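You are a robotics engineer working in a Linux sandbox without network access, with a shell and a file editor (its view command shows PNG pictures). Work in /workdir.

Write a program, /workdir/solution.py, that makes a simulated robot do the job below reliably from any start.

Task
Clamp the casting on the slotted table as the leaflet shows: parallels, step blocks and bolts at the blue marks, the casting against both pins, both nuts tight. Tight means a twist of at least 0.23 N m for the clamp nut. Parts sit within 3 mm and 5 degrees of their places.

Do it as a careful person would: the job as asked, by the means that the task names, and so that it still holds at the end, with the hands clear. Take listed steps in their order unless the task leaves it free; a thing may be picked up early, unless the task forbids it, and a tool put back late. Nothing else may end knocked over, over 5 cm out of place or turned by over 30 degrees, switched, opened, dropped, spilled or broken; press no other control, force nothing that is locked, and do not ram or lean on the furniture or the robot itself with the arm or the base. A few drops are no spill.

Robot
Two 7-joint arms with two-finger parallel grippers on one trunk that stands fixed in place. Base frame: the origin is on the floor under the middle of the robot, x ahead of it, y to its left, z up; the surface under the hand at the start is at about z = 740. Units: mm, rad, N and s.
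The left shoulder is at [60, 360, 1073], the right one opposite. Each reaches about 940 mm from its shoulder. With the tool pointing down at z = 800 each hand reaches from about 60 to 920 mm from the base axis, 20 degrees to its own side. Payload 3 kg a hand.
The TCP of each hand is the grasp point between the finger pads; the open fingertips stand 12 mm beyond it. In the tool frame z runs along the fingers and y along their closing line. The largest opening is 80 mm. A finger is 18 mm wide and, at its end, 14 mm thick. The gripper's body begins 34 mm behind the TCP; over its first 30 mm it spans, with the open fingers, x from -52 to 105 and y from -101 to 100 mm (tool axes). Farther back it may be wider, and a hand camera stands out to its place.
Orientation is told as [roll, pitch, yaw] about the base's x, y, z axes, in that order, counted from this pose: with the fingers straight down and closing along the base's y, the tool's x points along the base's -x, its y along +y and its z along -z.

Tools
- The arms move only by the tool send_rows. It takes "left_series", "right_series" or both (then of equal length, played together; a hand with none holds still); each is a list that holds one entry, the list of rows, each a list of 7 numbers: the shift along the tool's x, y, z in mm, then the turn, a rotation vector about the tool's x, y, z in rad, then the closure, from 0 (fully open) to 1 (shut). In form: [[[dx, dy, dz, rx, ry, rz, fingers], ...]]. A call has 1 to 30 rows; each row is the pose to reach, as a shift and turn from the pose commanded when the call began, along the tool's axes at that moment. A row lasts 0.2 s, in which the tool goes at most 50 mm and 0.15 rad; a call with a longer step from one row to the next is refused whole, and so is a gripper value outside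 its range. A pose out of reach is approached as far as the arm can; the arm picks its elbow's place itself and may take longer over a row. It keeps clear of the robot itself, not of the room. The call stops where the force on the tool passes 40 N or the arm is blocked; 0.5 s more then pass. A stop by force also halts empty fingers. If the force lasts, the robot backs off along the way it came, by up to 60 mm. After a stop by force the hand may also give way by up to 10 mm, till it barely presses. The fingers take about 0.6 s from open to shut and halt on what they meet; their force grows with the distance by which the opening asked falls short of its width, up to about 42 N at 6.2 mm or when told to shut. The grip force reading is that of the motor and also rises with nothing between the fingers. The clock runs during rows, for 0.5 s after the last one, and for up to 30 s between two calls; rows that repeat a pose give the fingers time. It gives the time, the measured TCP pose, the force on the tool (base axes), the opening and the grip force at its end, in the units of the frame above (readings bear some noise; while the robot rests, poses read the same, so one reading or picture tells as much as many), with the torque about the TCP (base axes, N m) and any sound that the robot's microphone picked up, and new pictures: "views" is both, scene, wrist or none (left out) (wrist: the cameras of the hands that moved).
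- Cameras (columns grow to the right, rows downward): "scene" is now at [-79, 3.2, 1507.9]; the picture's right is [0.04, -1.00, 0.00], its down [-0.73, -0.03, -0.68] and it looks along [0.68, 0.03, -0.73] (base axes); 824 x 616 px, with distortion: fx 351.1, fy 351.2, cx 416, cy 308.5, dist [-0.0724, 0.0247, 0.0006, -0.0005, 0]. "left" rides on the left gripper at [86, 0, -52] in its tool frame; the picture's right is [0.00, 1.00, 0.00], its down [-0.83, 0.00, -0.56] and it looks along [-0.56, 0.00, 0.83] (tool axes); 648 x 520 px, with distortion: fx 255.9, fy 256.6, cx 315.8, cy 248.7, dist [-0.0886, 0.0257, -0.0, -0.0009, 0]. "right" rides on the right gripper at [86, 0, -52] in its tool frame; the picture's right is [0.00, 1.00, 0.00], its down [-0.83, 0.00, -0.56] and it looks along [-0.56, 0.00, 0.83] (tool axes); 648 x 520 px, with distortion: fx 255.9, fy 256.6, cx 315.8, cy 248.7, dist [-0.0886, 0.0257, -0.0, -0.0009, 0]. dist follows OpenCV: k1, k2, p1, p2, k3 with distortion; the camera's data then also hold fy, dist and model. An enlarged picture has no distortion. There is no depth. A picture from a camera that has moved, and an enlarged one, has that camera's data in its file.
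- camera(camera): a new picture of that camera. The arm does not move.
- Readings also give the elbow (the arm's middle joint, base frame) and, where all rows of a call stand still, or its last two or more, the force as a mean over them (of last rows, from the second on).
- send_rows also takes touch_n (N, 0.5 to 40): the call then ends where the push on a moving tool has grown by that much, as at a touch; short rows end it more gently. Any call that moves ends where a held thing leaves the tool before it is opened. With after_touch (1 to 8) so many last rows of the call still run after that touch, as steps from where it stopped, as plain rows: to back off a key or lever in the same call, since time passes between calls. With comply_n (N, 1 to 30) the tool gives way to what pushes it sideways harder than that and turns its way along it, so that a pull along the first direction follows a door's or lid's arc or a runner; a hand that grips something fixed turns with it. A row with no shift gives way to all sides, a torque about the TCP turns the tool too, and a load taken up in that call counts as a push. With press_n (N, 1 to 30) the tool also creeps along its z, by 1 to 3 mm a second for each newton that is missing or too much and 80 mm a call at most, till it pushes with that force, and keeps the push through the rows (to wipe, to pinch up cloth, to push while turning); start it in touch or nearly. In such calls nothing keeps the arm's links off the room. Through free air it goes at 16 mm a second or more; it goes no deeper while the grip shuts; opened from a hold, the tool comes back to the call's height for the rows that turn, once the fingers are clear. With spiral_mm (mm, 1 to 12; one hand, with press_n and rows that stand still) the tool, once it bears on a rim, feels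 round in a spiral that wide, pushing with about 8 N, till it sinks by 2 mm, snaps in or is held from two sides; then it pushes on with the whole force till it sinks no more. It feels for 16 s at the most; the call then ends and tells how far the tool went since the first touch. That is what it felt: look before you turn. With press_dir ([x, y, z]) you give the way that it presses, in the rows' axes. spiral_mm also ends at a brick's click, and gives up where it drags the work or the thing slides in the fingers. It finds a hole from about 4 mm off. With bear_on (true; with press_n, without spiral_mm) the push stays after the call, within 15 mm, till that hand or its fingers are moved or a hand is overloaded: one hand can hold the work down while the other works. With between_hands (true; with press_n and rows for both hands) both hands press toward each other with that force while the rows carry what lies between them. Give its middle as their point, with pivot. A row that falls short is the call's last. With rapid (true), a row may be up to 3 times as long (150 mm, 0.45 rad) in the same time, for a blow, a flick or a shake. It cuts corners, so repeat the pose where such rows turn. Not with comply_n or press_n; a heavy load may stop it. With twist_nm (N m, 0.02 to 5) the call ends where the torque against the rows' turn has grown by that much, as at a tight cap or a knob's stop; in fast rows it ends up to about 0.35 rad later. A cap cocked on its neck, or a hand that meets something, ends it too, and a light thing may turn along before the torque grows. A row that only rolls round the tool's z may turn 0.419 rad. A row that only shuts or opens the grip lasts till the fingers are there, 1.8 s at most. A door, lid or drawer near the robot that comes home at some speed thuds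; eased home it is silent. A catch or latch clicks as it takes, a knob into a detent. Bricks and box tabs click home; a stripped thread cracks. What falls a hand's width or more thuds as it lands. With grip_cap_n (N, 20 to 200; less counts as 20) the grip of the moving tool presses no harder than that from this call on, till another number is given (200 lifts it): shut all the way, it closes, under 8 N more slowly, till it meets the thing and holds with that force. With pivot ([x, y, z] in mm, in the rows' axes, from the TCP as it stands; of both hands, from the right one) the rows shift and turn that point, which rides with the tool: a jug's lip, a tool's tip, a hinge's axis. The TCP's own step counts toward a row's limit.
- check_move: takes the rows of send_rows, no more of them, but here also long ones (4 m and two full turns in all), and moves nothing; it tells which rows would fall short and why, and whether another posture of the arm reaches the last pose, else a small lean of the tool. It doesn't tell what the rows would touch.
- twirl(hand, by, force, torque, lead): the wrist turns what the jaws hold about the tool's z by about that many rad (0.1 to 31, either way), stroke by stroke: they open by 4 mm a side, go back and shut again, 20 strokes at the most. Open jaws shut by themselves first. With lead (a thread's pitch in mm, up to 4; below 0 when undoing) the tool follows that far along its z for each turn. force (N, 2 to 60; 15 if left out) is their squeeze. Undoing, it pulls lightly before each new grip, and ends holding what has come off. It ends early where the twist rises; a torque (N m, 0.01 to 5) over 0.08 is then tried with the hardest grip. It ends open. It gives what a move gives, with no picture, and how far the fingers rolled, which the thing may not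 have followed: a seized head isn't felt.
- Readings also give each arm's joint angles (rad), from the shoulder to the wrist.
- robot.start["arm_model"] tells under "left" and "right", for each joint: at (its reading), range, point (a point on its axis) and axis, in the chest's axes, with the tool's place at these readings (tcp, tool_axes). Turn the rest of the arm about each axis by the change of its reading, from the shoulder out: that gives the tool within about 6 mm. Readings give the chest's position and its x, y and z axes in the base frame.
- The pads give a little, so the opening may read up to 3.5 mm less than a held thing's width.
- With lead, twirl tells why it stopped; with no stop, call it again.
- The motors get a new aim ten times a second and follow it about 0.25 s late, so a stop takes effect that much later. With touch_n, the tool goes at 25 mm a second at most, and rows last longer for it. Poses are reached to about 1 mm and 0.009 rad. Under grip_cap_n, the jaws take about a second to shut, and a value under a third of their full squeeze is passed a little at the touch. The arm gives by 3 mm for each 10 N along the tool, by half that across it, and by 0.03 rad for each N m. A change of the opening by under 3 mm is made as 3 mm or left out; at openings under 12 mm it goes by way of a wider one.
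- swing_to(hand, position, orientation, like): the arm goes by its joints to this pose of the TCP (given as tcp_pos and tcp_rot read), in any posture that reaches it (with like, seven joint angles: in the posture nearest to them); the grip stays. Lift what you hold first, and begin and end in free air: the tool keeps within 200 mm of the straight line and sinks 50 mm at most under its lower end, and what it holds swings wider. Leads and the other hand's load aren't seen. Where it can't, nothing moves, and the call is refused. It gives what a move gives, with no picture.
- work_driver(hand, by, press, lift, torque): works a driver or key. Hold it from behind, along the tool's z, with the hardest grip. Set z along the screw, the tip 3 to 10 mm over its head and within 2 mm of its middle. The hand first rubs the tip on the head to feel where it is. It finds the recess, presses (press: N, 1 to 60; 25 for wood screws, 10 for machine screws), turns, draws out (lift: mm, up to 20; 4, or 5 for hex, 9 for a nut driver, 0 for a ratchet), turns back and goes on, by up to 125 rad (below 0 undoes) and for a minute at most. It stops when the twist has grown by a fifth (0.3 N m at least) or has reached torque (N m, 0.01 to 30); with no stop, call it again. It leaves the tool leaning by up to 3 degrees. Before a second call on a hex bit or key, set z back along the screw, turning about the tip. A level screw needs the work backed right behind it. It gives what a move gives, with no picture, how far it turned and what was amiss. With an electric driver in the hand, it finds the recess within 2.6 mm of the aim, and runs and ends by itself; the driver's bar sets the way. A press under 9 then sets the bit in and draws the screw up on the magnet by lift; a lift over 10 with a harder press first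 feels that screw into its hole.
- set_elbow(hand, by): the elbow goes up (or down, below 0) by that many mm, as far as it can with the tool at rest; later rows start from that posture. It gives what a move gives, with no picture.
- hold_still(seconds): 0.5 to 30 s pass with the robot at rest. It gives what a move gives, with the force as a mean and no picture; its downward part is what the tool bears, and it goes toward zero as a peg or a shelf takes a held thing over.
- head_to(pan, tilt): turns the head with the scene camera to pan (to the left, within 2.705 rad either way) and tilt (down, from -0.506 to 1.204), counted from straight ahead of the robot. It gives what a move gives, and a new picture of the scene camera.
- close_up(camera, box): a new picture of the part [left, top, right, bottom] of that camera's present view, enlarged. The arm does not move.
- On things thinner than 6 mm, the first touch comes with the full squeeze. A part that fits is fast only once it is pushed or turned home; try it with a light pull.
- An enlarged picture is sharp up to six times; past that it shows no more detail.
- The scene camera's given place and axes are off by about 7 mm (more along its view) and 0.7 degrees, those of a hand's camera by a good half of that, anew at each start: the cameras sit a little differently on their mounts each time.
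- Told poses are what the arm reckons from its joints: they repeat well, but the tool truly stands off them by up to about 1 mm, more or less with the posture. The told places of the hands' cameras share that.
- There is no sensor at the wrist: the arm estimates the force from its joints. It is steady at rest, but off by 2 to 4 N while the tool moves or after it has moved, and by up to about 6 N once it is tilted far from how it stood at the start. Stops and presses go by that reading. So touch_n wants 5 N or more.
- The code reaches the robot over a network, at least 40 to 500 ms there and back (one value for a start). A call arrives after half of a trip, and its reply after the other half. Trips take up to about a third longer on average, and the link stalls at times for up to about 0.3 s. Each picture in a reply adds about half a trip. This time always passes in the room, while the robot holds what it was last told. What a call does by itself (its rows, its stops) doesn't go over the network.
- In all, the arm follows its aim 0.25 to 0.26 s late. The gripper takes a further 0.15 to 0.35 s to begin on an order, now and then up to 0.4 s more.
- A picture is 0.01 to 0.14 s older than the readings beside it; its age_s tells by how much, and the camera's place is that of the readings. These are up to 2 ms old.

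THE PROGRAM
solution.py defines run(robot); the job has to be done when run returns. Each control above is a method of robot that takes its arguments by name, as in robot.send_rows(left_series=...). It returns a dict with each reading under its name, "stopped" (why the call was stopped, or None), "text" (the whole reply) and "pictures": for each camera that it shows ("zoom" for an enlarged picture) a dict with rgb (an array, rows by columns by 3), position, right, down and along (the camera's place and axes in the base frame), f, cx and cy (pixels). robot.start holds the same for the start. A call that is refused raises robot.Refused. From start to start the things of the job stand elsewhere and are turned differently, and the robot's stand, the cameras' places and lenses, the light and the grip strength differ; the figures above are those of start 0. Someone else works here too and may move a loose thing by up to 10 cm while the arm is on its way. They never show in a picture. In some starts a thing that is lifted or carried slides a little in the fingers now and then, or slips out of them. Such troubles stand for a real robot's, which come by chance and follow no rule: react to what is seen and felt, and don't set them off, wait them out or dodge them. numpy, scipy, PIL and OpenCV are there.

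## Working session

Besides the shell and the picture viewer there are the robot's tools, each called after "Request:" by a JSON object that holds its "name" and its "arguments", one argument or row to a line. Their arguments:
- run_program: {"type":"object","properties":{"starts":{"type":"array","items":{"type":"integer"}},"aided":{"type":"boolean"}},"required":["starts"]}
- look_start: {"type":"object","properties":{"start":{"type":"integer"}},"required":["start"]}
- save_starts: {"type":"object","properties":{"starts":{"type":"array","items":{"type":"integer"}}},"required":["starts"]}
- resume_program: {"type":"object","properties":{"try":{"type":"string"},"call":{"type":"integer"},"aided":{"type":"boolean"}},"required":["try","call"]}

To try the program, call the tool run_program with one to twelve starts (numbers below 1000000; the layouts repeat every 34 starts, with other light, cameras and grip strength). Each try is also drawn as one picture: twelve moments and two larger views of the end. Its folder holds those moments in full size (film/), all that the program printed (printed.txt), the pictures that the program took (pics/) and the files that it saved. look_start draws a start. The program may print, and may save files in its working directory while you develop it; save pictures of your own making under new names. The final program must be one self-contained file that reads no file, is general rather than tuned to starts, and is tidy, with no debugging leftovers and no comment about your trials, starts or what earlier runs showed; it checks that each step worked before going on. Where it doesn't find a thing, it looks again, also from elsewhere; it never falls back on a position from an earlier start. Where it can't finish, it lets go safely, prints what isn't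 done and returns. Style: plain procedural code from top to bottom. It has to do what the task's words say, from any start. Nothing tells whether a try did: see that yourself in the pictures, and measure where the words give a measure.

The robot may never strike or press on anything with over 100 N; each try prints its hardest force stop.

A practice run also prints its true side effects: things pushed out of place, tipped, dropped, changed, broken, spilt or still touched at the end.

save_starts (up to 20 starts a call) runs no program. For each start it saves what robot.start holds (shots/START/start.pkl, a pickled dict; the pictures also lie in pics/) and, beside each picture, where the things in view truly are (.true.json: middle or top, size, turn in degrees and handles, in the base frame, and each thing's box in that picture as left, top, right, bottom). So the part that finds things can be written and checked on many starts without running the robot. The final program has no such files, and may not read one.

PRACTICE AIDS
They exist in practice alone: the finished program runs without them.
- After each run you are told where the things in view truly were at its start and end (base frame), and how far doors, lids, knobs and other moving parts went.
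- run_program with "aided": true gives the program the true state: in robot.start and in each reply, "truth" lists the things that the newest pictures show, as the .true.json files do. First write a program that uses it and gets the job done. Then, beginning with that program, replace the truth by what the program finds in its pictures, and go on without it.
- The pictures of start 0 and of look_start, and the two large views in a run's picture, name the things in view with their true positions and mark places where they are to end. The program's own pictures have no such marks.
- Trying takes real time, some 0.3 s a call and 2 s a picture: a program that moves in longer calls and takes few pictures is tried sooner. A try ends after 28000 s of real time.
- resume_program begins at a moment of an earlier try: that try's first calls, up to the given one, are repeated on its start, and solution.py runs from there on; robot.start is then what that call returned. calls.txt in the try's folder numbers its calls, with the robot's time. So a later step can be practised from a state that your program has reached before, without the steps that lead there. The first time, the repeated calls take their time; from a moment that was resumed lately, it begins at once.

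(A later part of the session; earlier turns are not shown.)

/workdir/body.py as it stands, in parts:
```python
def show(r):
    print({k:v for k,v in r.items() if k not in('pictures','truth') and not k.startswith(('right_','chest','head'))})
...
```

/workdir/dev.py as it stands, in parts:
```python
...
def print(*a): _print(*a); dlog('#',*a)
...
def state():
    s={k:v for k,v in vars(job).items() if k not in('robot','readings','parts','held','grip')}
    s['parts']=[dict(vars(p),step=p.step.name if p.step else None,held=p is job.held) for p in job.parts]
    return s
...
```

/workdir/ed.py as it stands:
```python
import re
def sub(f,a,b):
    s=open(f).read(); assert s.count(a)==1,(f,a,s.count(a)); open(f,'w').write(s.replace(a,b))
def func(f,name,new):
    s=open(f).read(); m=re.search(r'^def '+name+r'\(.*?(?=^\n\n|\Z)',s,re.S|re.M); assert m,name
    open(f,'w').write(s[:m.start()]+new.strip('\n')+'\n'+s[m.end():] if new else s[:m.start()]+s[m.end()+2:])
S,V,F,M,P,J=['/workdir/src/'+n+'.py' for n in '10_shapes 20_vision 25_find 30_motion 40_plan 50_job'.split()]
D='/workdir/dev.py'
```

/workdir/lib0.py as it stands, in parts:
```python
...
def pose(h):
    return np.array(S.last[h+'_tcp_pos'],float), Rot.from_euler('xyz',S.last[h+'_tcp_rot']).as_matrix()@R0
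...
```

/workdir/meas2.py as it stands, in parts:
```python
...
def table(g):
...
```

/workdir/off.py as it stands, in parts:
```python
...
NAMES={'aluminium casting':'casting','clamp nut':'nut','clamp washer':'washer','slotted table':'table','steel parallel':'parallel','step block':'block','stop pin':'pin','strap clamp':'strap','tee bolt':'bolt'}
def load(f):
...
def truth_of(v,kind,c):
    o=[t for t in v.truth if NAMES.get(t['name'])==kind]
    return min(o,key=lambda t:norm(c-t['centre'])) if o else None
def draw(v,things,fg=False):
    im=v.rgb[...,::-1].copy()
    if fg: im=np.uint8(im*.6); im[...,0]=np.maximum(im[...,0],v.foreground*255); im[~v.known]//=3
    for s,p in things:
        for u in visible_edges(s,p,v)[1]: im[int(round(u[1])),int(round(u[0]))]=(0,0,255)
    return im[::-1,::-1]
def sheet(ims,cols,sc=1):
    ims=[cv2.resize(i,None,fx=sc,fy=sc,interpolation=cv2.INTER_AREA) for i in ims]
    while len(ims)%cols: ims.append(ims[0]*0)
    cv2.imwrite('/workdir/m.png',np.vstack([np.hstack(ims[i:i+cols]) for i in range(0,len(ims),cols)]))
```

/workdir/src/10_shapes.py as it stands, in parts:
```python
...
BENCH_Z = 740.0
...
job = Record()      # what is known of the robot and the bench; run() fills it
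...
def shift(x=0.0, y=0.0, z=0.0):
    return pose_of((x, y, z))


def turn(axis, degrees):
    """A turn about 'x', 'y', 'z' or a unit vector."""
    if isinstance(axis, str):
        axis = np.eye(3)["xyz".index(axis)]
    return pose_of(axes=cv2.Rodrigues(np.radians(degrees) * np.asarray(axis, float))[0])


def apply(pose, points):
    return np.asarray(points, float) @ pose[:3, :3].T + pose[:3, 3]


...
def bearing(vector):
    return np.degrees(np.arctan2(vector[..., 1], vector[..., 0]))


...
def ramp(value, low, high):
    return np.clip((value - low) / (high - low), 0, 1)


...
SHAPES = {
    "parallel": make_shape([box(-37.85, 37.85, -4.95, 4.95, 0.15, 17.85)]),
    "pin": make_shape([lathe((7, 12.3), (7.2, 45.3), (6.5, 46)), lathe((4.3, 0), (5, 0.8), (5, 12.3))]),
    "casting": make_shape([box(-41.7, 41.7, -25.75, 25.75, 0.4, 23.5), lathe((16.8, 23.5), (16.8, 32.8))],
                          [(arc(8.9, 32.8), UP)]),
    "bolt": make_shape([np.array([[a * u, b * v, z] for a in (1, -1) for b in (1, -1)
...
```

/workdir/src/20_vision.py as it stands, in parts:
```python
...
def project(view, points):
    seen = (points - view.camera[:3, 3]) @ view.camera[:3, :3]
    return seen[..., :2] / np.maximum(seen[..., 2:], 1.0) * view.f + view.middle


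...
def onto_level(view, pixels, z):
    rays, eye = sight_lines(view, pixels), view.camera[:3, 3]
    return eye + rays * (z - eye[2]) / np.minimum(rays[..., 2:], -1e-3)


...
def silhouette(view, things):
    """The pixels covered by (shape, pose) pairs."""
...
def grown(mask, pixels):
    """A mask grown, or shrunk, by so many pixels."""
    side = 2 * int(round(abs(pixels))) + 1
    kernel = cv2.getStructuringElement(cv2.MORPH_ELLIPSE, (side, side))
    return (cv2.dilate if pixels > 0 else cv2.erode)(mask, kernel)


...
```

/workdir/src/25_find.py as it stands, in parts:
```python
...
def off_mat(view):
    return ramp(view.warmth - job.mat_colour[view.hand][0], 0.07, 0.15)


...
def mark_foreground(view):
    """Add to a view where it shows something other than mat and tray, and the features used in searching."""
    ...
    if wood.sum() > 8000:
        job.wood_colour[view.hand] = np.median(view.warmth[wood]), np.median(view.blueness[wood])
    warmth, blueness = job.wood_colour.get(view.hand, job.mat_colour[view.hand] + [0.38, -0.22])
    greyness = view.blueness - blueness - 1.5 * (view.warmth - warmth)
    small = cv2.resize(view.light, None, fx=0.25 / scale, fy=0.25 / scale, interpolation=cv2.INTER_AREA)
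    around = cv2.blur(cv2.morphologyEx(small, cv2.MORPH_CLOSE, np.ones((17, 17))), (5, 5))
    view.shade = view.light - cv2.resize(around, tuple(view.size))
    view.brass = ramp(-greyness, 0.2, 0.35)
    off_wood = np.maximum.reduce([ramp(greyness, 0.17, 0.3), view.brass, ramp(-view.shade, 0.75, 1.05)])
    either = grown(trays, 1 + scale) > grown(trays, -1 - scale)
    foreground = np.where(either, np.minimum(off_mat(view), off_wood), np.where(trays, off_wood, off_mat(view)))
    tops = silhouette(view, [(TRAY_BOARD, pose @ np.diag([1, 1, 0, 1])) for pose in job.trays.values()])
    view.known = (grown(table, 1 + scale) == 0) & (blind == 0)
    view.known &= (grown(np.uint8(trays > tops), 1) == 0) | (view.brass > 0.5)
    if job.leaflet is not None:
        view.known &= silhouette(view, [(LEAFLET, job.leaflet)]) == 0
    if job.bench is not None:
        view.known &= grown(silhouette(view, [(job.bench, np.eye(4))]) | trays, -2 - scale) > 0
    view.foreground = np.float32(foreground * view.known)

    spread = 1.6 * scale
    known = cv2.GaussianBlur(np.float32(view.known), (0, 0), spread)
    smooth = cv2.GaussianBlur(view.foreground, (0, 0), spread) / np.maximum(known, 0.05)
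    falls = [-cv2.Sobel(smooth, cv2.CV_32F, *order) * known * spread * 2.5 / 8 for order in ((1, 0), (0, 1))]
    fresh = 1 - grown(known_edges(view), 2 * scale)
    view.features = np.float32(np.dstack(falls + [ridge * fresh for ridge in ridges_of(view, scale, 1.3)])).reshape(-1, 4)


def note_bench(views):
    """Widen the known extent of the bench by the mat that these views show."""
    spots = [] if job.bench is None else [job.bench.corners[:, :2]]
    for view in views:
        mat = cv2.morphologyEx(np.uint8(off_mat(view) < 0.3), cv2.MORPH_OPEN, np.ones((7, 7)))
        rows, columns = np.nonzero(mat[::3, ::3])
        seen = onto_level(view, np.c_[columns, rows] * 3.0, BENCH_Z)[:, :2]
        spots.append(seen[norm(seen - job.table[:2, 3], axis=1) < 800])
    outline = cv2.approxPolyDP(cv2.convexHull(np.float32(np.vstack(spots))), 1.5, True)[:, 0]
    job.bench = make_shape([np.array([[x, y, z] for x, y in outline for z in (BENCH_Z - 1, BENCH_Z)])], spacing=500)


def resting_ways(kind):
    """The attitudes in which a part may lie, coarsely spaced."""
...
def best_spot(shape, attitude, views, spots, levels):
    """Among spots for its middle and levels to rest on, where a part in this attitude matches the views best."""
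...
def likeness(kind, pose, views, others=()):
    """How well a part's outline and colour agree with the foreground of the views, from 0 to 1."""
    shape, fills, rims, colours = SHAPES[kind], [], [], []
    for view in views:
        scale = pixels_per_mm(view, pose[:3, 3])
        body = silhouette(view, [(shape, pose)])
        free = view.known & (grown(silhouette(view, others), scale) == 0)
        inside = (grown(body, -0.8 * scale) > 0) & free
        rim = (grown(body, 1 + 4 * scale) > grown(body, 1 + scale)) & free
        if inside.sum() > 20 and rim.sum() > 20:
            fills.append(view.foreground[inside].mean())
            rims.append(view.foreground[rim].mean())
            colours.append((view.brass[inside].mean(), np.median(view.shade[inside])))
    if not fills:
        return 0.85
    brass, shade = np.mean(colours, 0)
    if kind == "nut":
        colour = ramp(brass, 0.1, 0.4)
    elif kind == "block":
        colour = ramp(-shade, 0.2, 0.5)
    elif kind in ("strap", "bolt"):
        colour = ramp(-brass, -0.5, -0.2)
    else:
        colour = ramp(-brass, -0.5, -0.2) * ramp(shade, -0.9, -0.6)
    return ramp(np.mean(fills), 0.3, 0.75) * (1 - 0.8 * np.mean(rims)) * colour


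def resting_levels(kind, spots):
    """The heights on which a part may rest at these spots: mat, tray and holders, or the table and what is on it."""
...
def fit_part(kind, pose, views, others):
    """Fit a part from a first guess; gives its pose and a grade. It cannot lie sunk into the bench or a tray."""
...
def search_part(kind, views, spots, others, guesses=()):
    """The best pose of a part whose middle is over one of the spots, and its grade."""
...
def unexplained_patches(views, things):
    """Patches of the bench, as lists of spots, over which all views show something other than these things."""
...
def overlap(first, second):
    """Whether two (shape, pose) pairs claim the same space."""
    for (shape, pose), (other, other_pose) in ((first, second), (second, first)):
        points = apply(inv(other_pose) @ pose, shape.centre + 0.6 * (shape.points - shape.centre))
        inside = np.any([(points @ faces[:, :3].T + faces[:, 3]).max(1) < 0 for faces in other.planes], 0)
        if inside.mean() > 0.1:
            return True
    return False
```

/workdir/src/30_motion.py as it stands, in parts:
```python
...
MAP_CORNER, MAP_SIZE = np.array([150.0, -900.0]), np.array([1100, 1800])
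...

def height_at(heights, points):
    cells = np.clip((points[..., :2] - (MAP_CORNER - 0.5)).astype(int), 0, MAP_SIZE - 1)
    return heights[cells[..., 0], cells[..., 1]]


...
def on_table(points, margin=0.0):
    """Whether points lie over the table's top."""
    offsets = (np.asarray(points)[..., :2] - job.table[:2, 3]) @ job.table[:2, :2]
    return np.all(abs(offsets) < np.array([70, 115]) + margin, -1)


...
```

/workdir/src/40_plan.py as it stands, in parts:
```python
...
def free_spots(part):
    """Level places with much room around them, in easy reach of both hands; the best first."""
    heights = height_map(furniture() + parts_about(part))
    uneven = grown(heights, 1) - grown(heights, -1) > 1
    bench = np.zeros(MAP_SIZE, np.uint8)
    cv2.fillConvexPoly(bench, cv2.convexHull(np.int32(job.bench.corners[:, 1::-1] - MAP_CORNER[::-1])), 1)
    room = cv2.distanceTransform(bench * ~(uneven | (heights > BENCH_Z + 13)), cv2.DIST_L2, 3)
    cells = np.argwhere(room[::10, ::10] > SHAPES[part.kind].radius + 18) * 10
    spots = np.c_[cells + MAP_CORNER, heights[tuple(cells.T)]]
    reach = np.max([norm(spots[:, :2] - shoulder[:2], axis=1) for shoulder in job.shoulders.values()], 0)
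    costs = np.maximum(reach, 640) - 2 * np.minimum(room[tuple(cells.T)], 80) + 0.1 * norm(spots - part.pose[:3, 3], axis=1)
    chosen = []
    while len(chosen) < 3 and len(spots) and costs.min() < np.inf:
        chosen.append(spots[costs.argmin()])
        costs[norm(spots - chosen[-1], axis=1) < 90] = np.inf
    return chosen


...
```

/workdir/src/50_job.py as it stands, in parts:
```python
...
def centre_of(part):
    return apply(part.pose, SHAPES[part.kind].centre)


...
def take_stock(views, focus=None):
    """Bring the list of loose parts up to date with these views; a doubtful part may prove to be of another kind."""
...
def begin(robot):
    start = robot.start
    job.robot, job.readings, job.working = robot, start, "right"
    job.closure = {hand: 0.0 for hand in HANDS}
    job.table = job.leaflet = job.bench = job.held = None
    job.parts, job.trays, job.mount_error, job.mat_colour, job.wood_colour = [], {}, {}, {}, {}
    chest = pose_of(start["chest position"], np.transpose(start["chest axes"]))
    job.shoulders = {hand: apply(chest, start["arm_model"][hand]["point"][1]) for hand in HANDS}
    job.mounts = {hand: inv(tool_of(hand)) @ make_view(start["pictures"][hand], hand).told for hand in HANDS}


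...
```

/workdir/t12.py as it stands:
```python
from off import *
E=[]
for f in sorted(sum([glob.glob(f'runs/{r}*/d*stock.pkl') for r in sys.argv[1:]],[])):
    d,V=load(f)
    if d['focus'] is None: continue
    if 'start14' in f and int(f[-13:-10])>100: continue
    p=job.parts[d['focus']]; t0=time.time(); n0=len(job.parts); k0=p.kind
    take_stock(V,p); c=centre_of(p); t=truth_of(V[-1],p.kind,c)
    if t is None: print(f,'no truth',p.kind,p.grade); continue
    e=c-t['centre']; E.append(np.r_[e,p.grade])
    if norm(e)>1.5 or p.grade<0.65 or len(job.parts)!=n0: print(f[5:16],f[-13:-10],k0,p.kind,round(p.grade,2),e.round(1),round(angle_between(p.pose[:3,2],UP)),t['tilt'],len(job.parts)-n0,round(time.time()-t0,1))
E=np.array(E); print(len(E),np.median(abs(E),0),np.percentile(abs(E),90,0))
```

View /workdir/m.png

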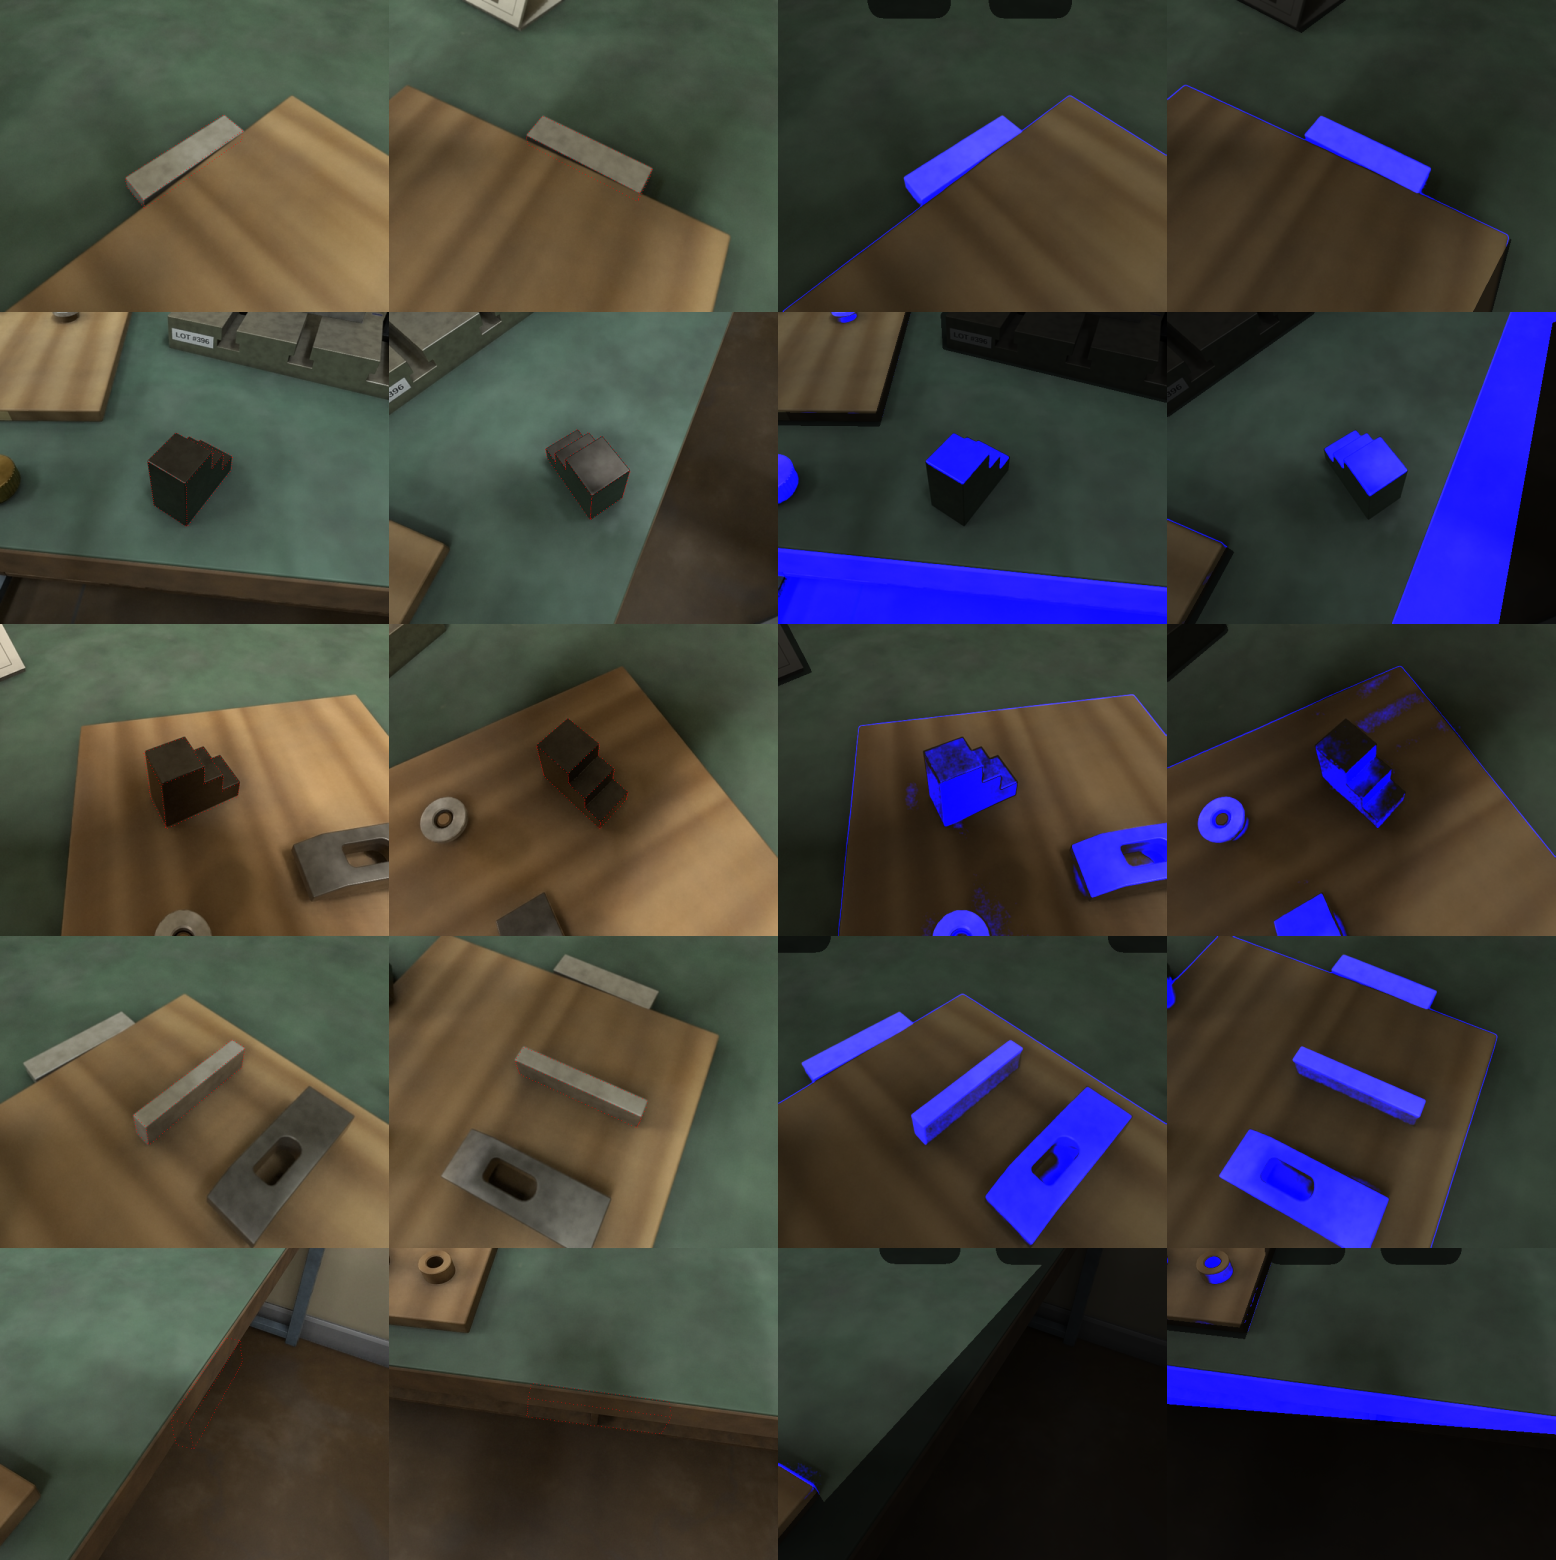

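```bash
cd /workdir && cat > t14.py <<'E'
from off import *
ims=[]
for f in sorted(glob.glob('runs/017_start8/d0[0-5]*_stock.pkl')):
    d,V=load(f)
    if d['focus'] is not None: continue
    for v in V:
        mat = cv2.morphologyEx(np.uint8(off_mat(v) < 0.3), cv2.MORPH_OPEN, np.ones((7, 7)))
        good = abs(v.blueness-job.mat_colour[v.hand][1])<0.1
        im=v.rgb[...,::-1].copy(); im[mat>0,2]=200; im[(mat>0)&good,0]=200; ims.append(im[::-1,::-1])
sheet(ims[:20],5,.48)
d,V=load('runs/016_start14/d016_stock.pkl'); print([(p.kind,round(p.grade,2),centre_of(p)) for p in job.parts])
E
python3 t14.py
```

```text
[('pin', np.float64(0.88), array([ 682.18, -470.34,  761.77])), ('washer', np.float64(0.85), array([ 680.45, -269.75,  761.8 ])), ('strap', np.float64(0.83), array([ 707.43, -368.91,  762.56])), ('block', np.float64(0.79), array([ 764.51, -193.73,  766.04])), ('parallel', np.float64(0.78), array([ 851.9 , -338.65,  748.03])), ('nut', np.float64(0.72), array([ 611.12, -302.22,  759.18])), ('bolt', np.float64(0.69), array([ 600.5 , -355.23,  794.  ])), ('parallel', np.float64(0.69), array([ 768.63, -365.44,  758.69])), ('bolt', np.float64(0.58), array([ 766.52, -359.3 ,  767.98])), ('washer', np.float64(0.88), array([705.55, 226.06, 761.52])), ('strap', np.float64(0.84), array([725.31, 326.58, 765.03])), ('casting', np.float64(0.84), array([886.77, 381.39, 762.32])), ('pin', np.float64(0.82), array([616.69, 403.21, 762.24])), ('block', np.float64(0.66), array([878.19, 200.51, 759.34])), ('nut', np.float64(0.62), array([605.66, 251.74, 758.36]))]
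```

View /workdir/m.png

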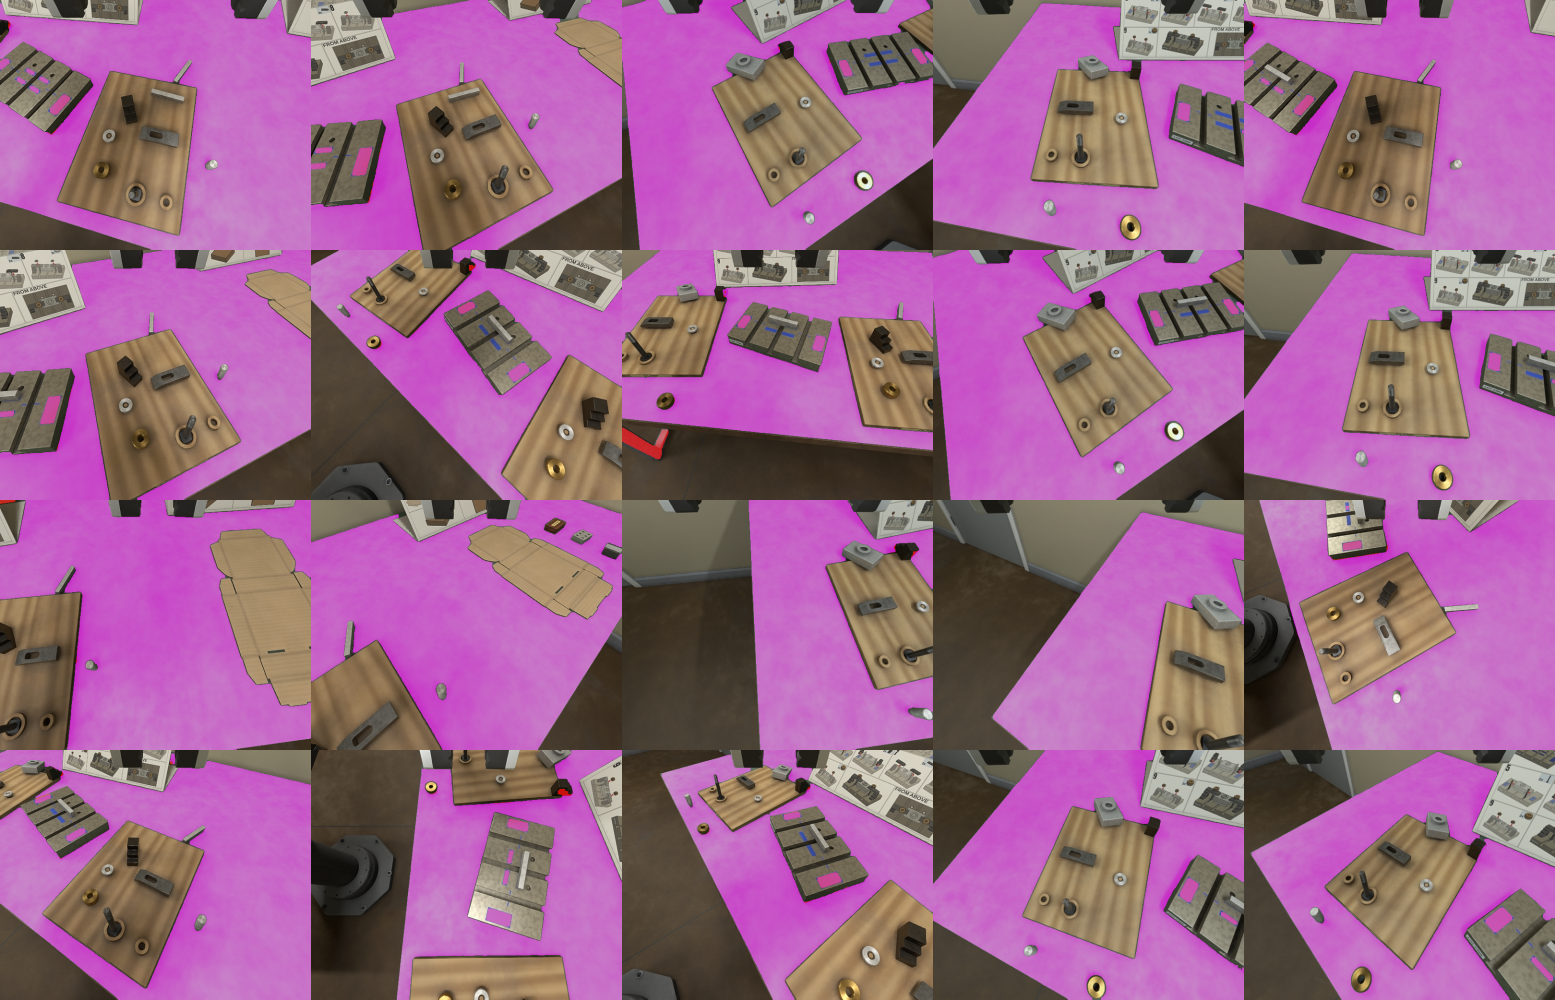

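```bash
cd /workdir && python3 - <<'E'
from ed import *
func(F,'note_bench','''
def note_bench(views):
    """Widen the map of the bench by the mat that these views show."""
    for view in views:
        mat = (off_mat(view) < 0.3) & (abs(view.blueness - job.mat_colour[view.hand][1]) < 0.1)
        _, labels, stats, _ = cv2.connectedComponentsWithStats(cv2.erode(np.uint8(mat), np.ones((5, 5))))
        rows, columns = np.nonzero((labels > 0) & (stats[labels, cv2.CC_STAT_AREA] > 5000))
        seen = onto_level(view, np.c_[columns, rows][::7], BENCH_Z)[:, :2]
        job.bench[cells_of(seen[norm(seen - job.table[:2, 3], axis=1) < 800])] = 1
    cv2.fillConvexPoly(job.bench, cv2.convexHull(cv2.findNonZero(job.bench)), 1)
''')
sub(F,'''    if job.bench is not None:
        view.known &= grown(silhouette(view, [(job.bench, np.eye(4))]) | trays, -2 - scale) > 0
''','''    pixels = np.dstack(np.meshgrid(*map(np.arange, view.size)))
    view.known &= (job.bench[cells_of(onto_level(view, pixels, BENCH_Z))] | trays) > 0
''')
sub(F,'''    off_wood = np.maximum.reduce([ramp(greyness, 0.17, 0.3), view.brass, ramp(-view.shade, 0.75, 1.05)])
    either = grown(trays, 1 + scale) > grown(trays, -1 - scale)
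    foreground = np.where(either, np.minimum(off_mat(view), off_wood), np.where(trays, off_wood, off_mat(view)))
''','''    dark = ramp(-view.shade, 0.75, 1.05)
    on_wood, on_mat = np.maximum.reduce([ramp(greyness, 0.17, 0.3), view.brass, dark]), np.maximum(off_mat(view), dark)
    either = grown(trays, 1 + scale) > grown(trays, -1 - scale)
    foreground = np.where(either, np.minimum(on_mat, on_wood), np.where(trays, on_wood, on_mat))
''')
sub(F,'''        return 0.85
''','''        return 0.85 if on_table(pose[:3, 3], 40) else 0.4
''')
sub(F,'''        points = apply(inv(other_pose) @ pose, shape.centre + 0.6 * (shape.points - shape.centre))
        inside = np.any([(points @ faces[:, :3].T + faces[:, 3]).max(1) < 0 for faces in other.planes], 0)
        if inside.mean() > 0.1:
''','''        points = apply(inv(other_pose) @ pose, shape.centre + 0.9 * (shape.points - shape.centre))
        inside = np.any([(points @ faces[:, :3].T + faces[:, 3]).max(1) < -1 for faces in other.planes], 0)
        if inside.mean() > 0.06:
''')
func(M,'height_at','''
def cells_of(points):
    """Where points lie on a map of the bench, as an index."""
    cells = np.clip((points[..., :2] - (MAP_CORNER - 0.5)).astype(int), 0, MAP_SIZE - 1)
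    return cells[..., 0], cells[..., 1]
''')
sub(M,"height_at(heights, points)","heights[cells_of(points)]")
sub(P,'''    bench = np.zeros(MAP_SIZE, np.uint8)
    cv2.fillConvexPoly(bench, cv2.convexHull(np.int32(job.bench.corners[:, 1::-1] - MAP_CORNER[::-1])), 1)
    room = cv2.distanceTransform(bench *''','''    room = cv2.distanceTransform(job.bench *''')
sub(J,"job.table = job.leaflet = job.bench = job.held = None","job.table = job.leaflet = job.held = None\n    job.bench = np.zeros(MAP_SIZE, np.uint8)")
sub(D,"if k not in('robot','readings','parts','held','grip')}","if k not in('robot','readings','parts','held','grip','bench')}\n    s['bench']=cv2.imencode('.png',job.bench)[1]")
sub('off.py',"    V=[]\n","""    if isinstance(job.bench,np.ndarray): job.bench=cv2.imdecode(job.bench,0)
    else:
        b=np.zeros(MAP_SIZE,np.uint8); cv2.fillConvexPoly(b,cv2.convexHull(np.int32(job.bench.corners[:,1::-1]-MAP_CORNER[::-1])),1); job.bench=b
    V=[]
""")
E
grep -n "height_at\|job.bench" src/*.py; timeout 550 python3 t12.py 017 016
cat > t15.py <<'E'
from off import *
# re-run the first two surveys of each run from scratch
for r in sorted(sum([glob.glob(f'runs/{r}*') for r in sys.argv[1:]],[])):
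    fs=[f for f in sorted(glob.glob(r+'/d*stock.pkl'))[:2]]; parts=[]; bench=np.zeros(MAP_SIZE,np.uint8); T={}; t0=time.time()
    for f in fs:
        d,V=load(f); job.parts=parts; job.bench=bench; note_bench(V); take_stock(V); parts=job.parts
        for t in V[-1].truth+V[0].truth:
            if t['name'] in NAMES and t['name']!='slotted table': T[t['name'],tuple(t['centre'])]=t
    out=[]
    for p in parts:
        o=[k for k in T if NAMES[k[0]]==p.kind and norm(centre_of(p)-k[1])<6]
        if o: T.pop(o[0]); out.append(f'{p.kind}{p.grade:.2f}')
        else: out.append(f'GHOST {p.kind}{p.grade:.2f}{centre_of(p).round()}')
    xs,ys=np.nonzero(bench); print(r[5:],f'{time.time()-t0:.0f}s',' '.join(out),'MISSED',list(T),xs.min()+150,xs.max()+150,ys.min()-900,ys.max()-900)
E
python3 t15.py 015 016 017
```

```text
src/25_find.py:110:    view.known &= (job.bench[cells_of(onto_level(view, pixels, BENCH_Z))] | trays) > 0
src/25_find.py:128:        job.bench[cells_of(seen[norm(seen - job.table[:2, 3], axis=1) < 800])] = 1
src/25_find.py:129:    cv2.fillConvexPoly(job.bench, cv2.convexHull(cv2.findNonZero(job.bench)), 1)
src/40_plan.py:151:    room = cv2.distanceTransform(job.bench * ~(uneven | (heights > BENCH_Z + 13)), cv2.DIST_L2, 3)
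src/50_job.py:610:    job.bench = np.zeros(MAP_SIZE, np.uint8)
016_start14 016 parallel parallel 0.52 [ 0.3 -0.3 -0. ] 0 0 0 0.4
017_start14 021 parallel parallel 0.55 [-0.2  0.7  0.1] 90 90 0 0.8
017_start14 085 strap strap 0.18 [2.3 5.9 0.5] 0 0 -1 0.5
017_start15 059 block block 0.62 [-0.2  0.9  0. ] 0 0 0 0.5
017_start8/ 016 parallel parallel 0.93 [-0.6  1.4 -0. ] 0 0 0 0.6
017_start8/ 037 parallel parallel 0.28 [-259.5  505.3  -29.6] 83 0 0 0.7
017_start8/ 039 parallel parallel 0.28 [-258.4  420.9  -35.9] 90 0 -1 0.7
017_start8/ 047 parallel parallel 0.42 [-364.  -139.     1.7] 76 0 0 2.2
017_start8/ 065 pin pin 0.9 [-0.4  0.6  0.1] 0 0 1 1.0
83 [0.33 0.49 0.3  0.8 ] [0.87 1.08 0.6  0.88]
015_start0 13s washer0.86 pin0.82 block0.82 parallel0.78 parallel0.78 strap0.76 bolt0.70 nut0.70 washer0.85 pin0.85 block0.78 strap0.75 casting0.73 bolt0.70 MISSED [('clamp nut', (497.0, 372.0, 754.0))] 430 1222 -688 667
015_start14 11s parallel0.89 pin0.88 washer0.85 strap0.82 block0.78 nut0.74 bolt0.64 GHOST parallel0.60[ 848. -338.  755.] washer0.88 strap0.84 casting0.84 pin0.81 block0.78 bolt0.68 nut0.62 MISSED [('steel parallel', (852.0, -338.0, 745.0))] 531 1249 -778 568
015_start5 16s pin0.86 washer0.84 strap0.78 parallel0.77 block0.76 bolt0.68 GHOST bolt0.63[ 708. -294.  796.] nut0.60 GHOST casting0.49[ 906. -103.  759.] GHOST washer0.34[891. -52. 748.] washer0.87 strap0.81 block0.79 pin0.79 nut0.63 casting0.61 MISSED [('tee bolt', (550.0, 388.0, 796.0)), ('steel parallel', (734.0, -302.0, 761.0))] 430 1231 -678 671
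016_start14 11s pin0.88 washer0.85 strap0.82 block0.79 parallel0.78 nut0.72 parallel0.69 bolt0.64 washer0.88 strap0.83 casting0.83 block0.81 pin0.80 bolt0.70 nut0.62 MISSED [] 530 1249 -779 567
016_start15 13s washer0.87 parallel0.82 parallel0.81 nut0.77 block0.76 pin0.75 bolt0.75 strap0.75 GHOST washer0.32[ 538. -271.  763.] washer0.87 casting0.83 strap0.80 block0.76 pin0.69 nut0.64 bolt0.64 MISSED [] 431 1214 -748 617
016_start5 16s parallel0.92 washer0.83 pin0.82 parallel0.79 strap0.78 block0.70 bolt0.68 nut0.47 washer0.85 block0.79 strap0.78 pin0.78 casting0.65 nut0.58 bolt0.58 MISSED [] 432 1228 -681 668
016_start8 13s parallel0.94 block0.94 pin0.89 strap0.88 washer0.87 nut0.84 parallel0.77 bolt0.73 pin0.88 washer0.87 strap0.84 casting0.79 block0.71 bolt0.70 MISSED [('clamp nut', (566.0, 127.0, 748.0))] 530 1249 -844 518
017_start14 13s pin0.85 washer0.84 strap0.82 block0.79 parallel0.74 nut0.74 bolt0.64 parallel0.60 GHOST washer0.53[ 600. -356.  757.] washer0.88 strap0.84 casting0.82 pin0.80 block0.77 bolt0.68 nut0.60 MISSED [] 531 1249 -778 567
017_start15 13s washer0.87 parallel0.84 parallel0.82 block0.78 nut0.77 strap0.75 pin0.75 bolt0.72 GHOST washer0.35[ 539. -271.  761.] washer0.86 casting0.82 strap0.80 block0.75 nut0.72 bolt0.61 pin0.58 MISSED [] 430 1215 -751 617
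017_start5 15s parallel0.93 pin0.84 washer0.83 strap0.79 parallel0.75 block0.74 bolt0.69 nut0.65 washer0.86 strap0.81 block0.79 pin0.77 bolt0.67 casting0.60 nut0.59 MISSED [] 430 1228 -678 668
017_start8 12s block0.95 parallel0.94 strap0.88 pin0.88 washer0.87 nut0.83 bolt0.73 GHOST bolt0.69[ 875. -425.  759.] pin0.89 washer0.86 strap0.84 casting0.77 block0.68 MISSED [('tee bolt', (655.0, 217.0, 796.0)), ('steel parallel', (879.0, -424.0, 749.0)), ('clamp nut', (566.0, 127.0, 748.0))] 529 1249 -846 517
```

```bash
cd /workdir && cat > t16.py <<'E'
from off import *
ims=[]
for f,c in (('runs/017_start8/d012_stock.pkl',(879,-424,749)),('runs/015_start5/d011_stock.pkl',(734,-302,761)),('runs/015_start14/d011_stock.pkl',(852,-338,745))):
    f=sorted(glob.glob(f.rsplit('/',1)[0]+'/d*stock.pkl'))[0]
    d,V=load(f); job.parts=[]; job.bench[:]=0; note_bench(V)
    for v in V: mark_foreground(v)
    t=truth_of(V[-1],'parallel',np.array(c)); print(f,t)
    spots=min(unexplained_patches(V,[]),key=lambda s:norm(s-c[:2],axis=1).min()); print(len(spots),spots.min(0),spots.max(0))
    S=SHAPES['parallel']
    tr=sorted((best_spot(S,w,V,spots,resting_levels('parallel',spots)) for w in resting_ways('parallel')),key=lambda t:-t[0])
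    for s,p in tr[:5]: print('  ',round(s,2),apply(p,S.centre),bearing(p[:3,0]),p[2,2])
    p,g=search_part('parallel',V,spots,[]); print('parallel',g,apply(p,S.centre),p[:3,2],likeness('parallel',p,V))
    b,g=search_part('bolt',V,spots,[]); print('bolt',g)
    for roll_ in (0,90):
        q=shift(*t['centre'])@turn('z',t['yaw'])@turn('x',roll_)@shift(*-S.centre); q,g=fit_part('parallel',q,V,[]); print('from truth',roll_,g,likeness('parallel',q,V))
    for v in V:
        u=project(v,np.array(c,float)).astype(int); u=np.clip(u,50,v.size-51)
        for im in (draw(v,[(S,p)]),draw(v,[],True)): ims.append(cv2.resize(im[::-1,::-1][u[1]-50:u[1]+50,u[0]-50:u[0]+50],None,fx=3.8,fy=3.8,interpolation=cv2.INTER_NEAREST)[::-1,::-1])
sheet(ims,4)
E
python3 t16.py
```

```text
runs/017_start8/d012_stock.pkl {'name': 'steel parallel', 'centre': [879.0, -424.0, 749.0], 'size': [76.0, 10.0, 18.0], 'yaw': 158.0, 'tilt': 0, 'foot_top_z': [740.0, 758.0]}
193 [ 825. -450.] [ 921. -405.]
   1.05 [ 879.   -426.    748.85] 156.0 1.0
   0.66 [ 882.   -429.    744.95] 156.0 6.123233995736766e-17
   0.55 [ 873.   -423.    756.95] 168.0 6.123233995736766e-17
   0.47 [ 876.   -429.    748.85] 168.0 1.0
   0.42 [ 852.   -411.    760.85] 144.0 1.0
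parallel 0.5860575887556178 [ 879.59 -426.5   754.3 ] [ 0.19 -0.14  0.97] 0.9225348
bolt 0.690544898892001
from truth 0 0.772280971075727 0.9596991
from truth 90 0.3536941845102229 0.69818676
runs/015_start5/d012_stock.pkl {'name': 'steel parallel', 'centre': [734.0, -302.0, 761.0], 'size': [76.0, 10.0, 18.0], 'yaw': 163.0, 'tilt': 0, 'foot_top_z': [752.0, 770.0]}
208 [ 690. -327.] [ 786. -285.]
   0.81 [ 744.   -303.    748.85] 168.0 1.0
   0.65 [ 744.   -303.    748.85] 156.0 1.0
   0.62 [ 738.   -303.    756.95] 168.0 6.123233995736766e-17
   0.58 [ 741.   -303.    756.95] 156.0 6.123233995736766e-17
   0.31 [ 741.   -306.    756.95] 0.0 6.123233995736766e-17
parallel 0.4172834513404185 [ 739.51 -298.48  760.17] [0.29 0.96 0.02] 0.7626115
bolt 0.6262711898055314
from truth 0 0.9443839980019861 0.98047364
from truth 90 0.32538688961886253 0.72323126
runs/015_start14/d012_stock.pkl {'name': 'steel parallel', 'centre': [852.0, -338.0, 745.0], 'size': [76.0, 10.0, 18.0], 'yaw': -89.0, 'tilt': 90, 'foot_top_z': [740.0, 750.0]}
393 [ 822. -384.] [ 864. -297.]
   0.84 [ 852.   -339.    748.85] 96.00000000000001 1.0
   0.79 [ 855.   -339.    744.95] 96.00000000000001 6.123233995736766e-17
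   0.75 [ 855.   -339.    744.95] 84.0 6.123233995736766e-17
   0.73 [ 852.   -339.    748.85] 84.0 1.0
   0.48 [ 855.   -336.    744.95] 108.0 6.123233995736765e-17
parallel 0.6042641419015948 [ 848.07 -337.63  754.6 ] [-0.18  0.01  0.98] 0.9833682
bolt 0.3611964806798618
from truth 0 0.0 0.97893214
from truth 90 0.3865109360176765 0.9825512
```

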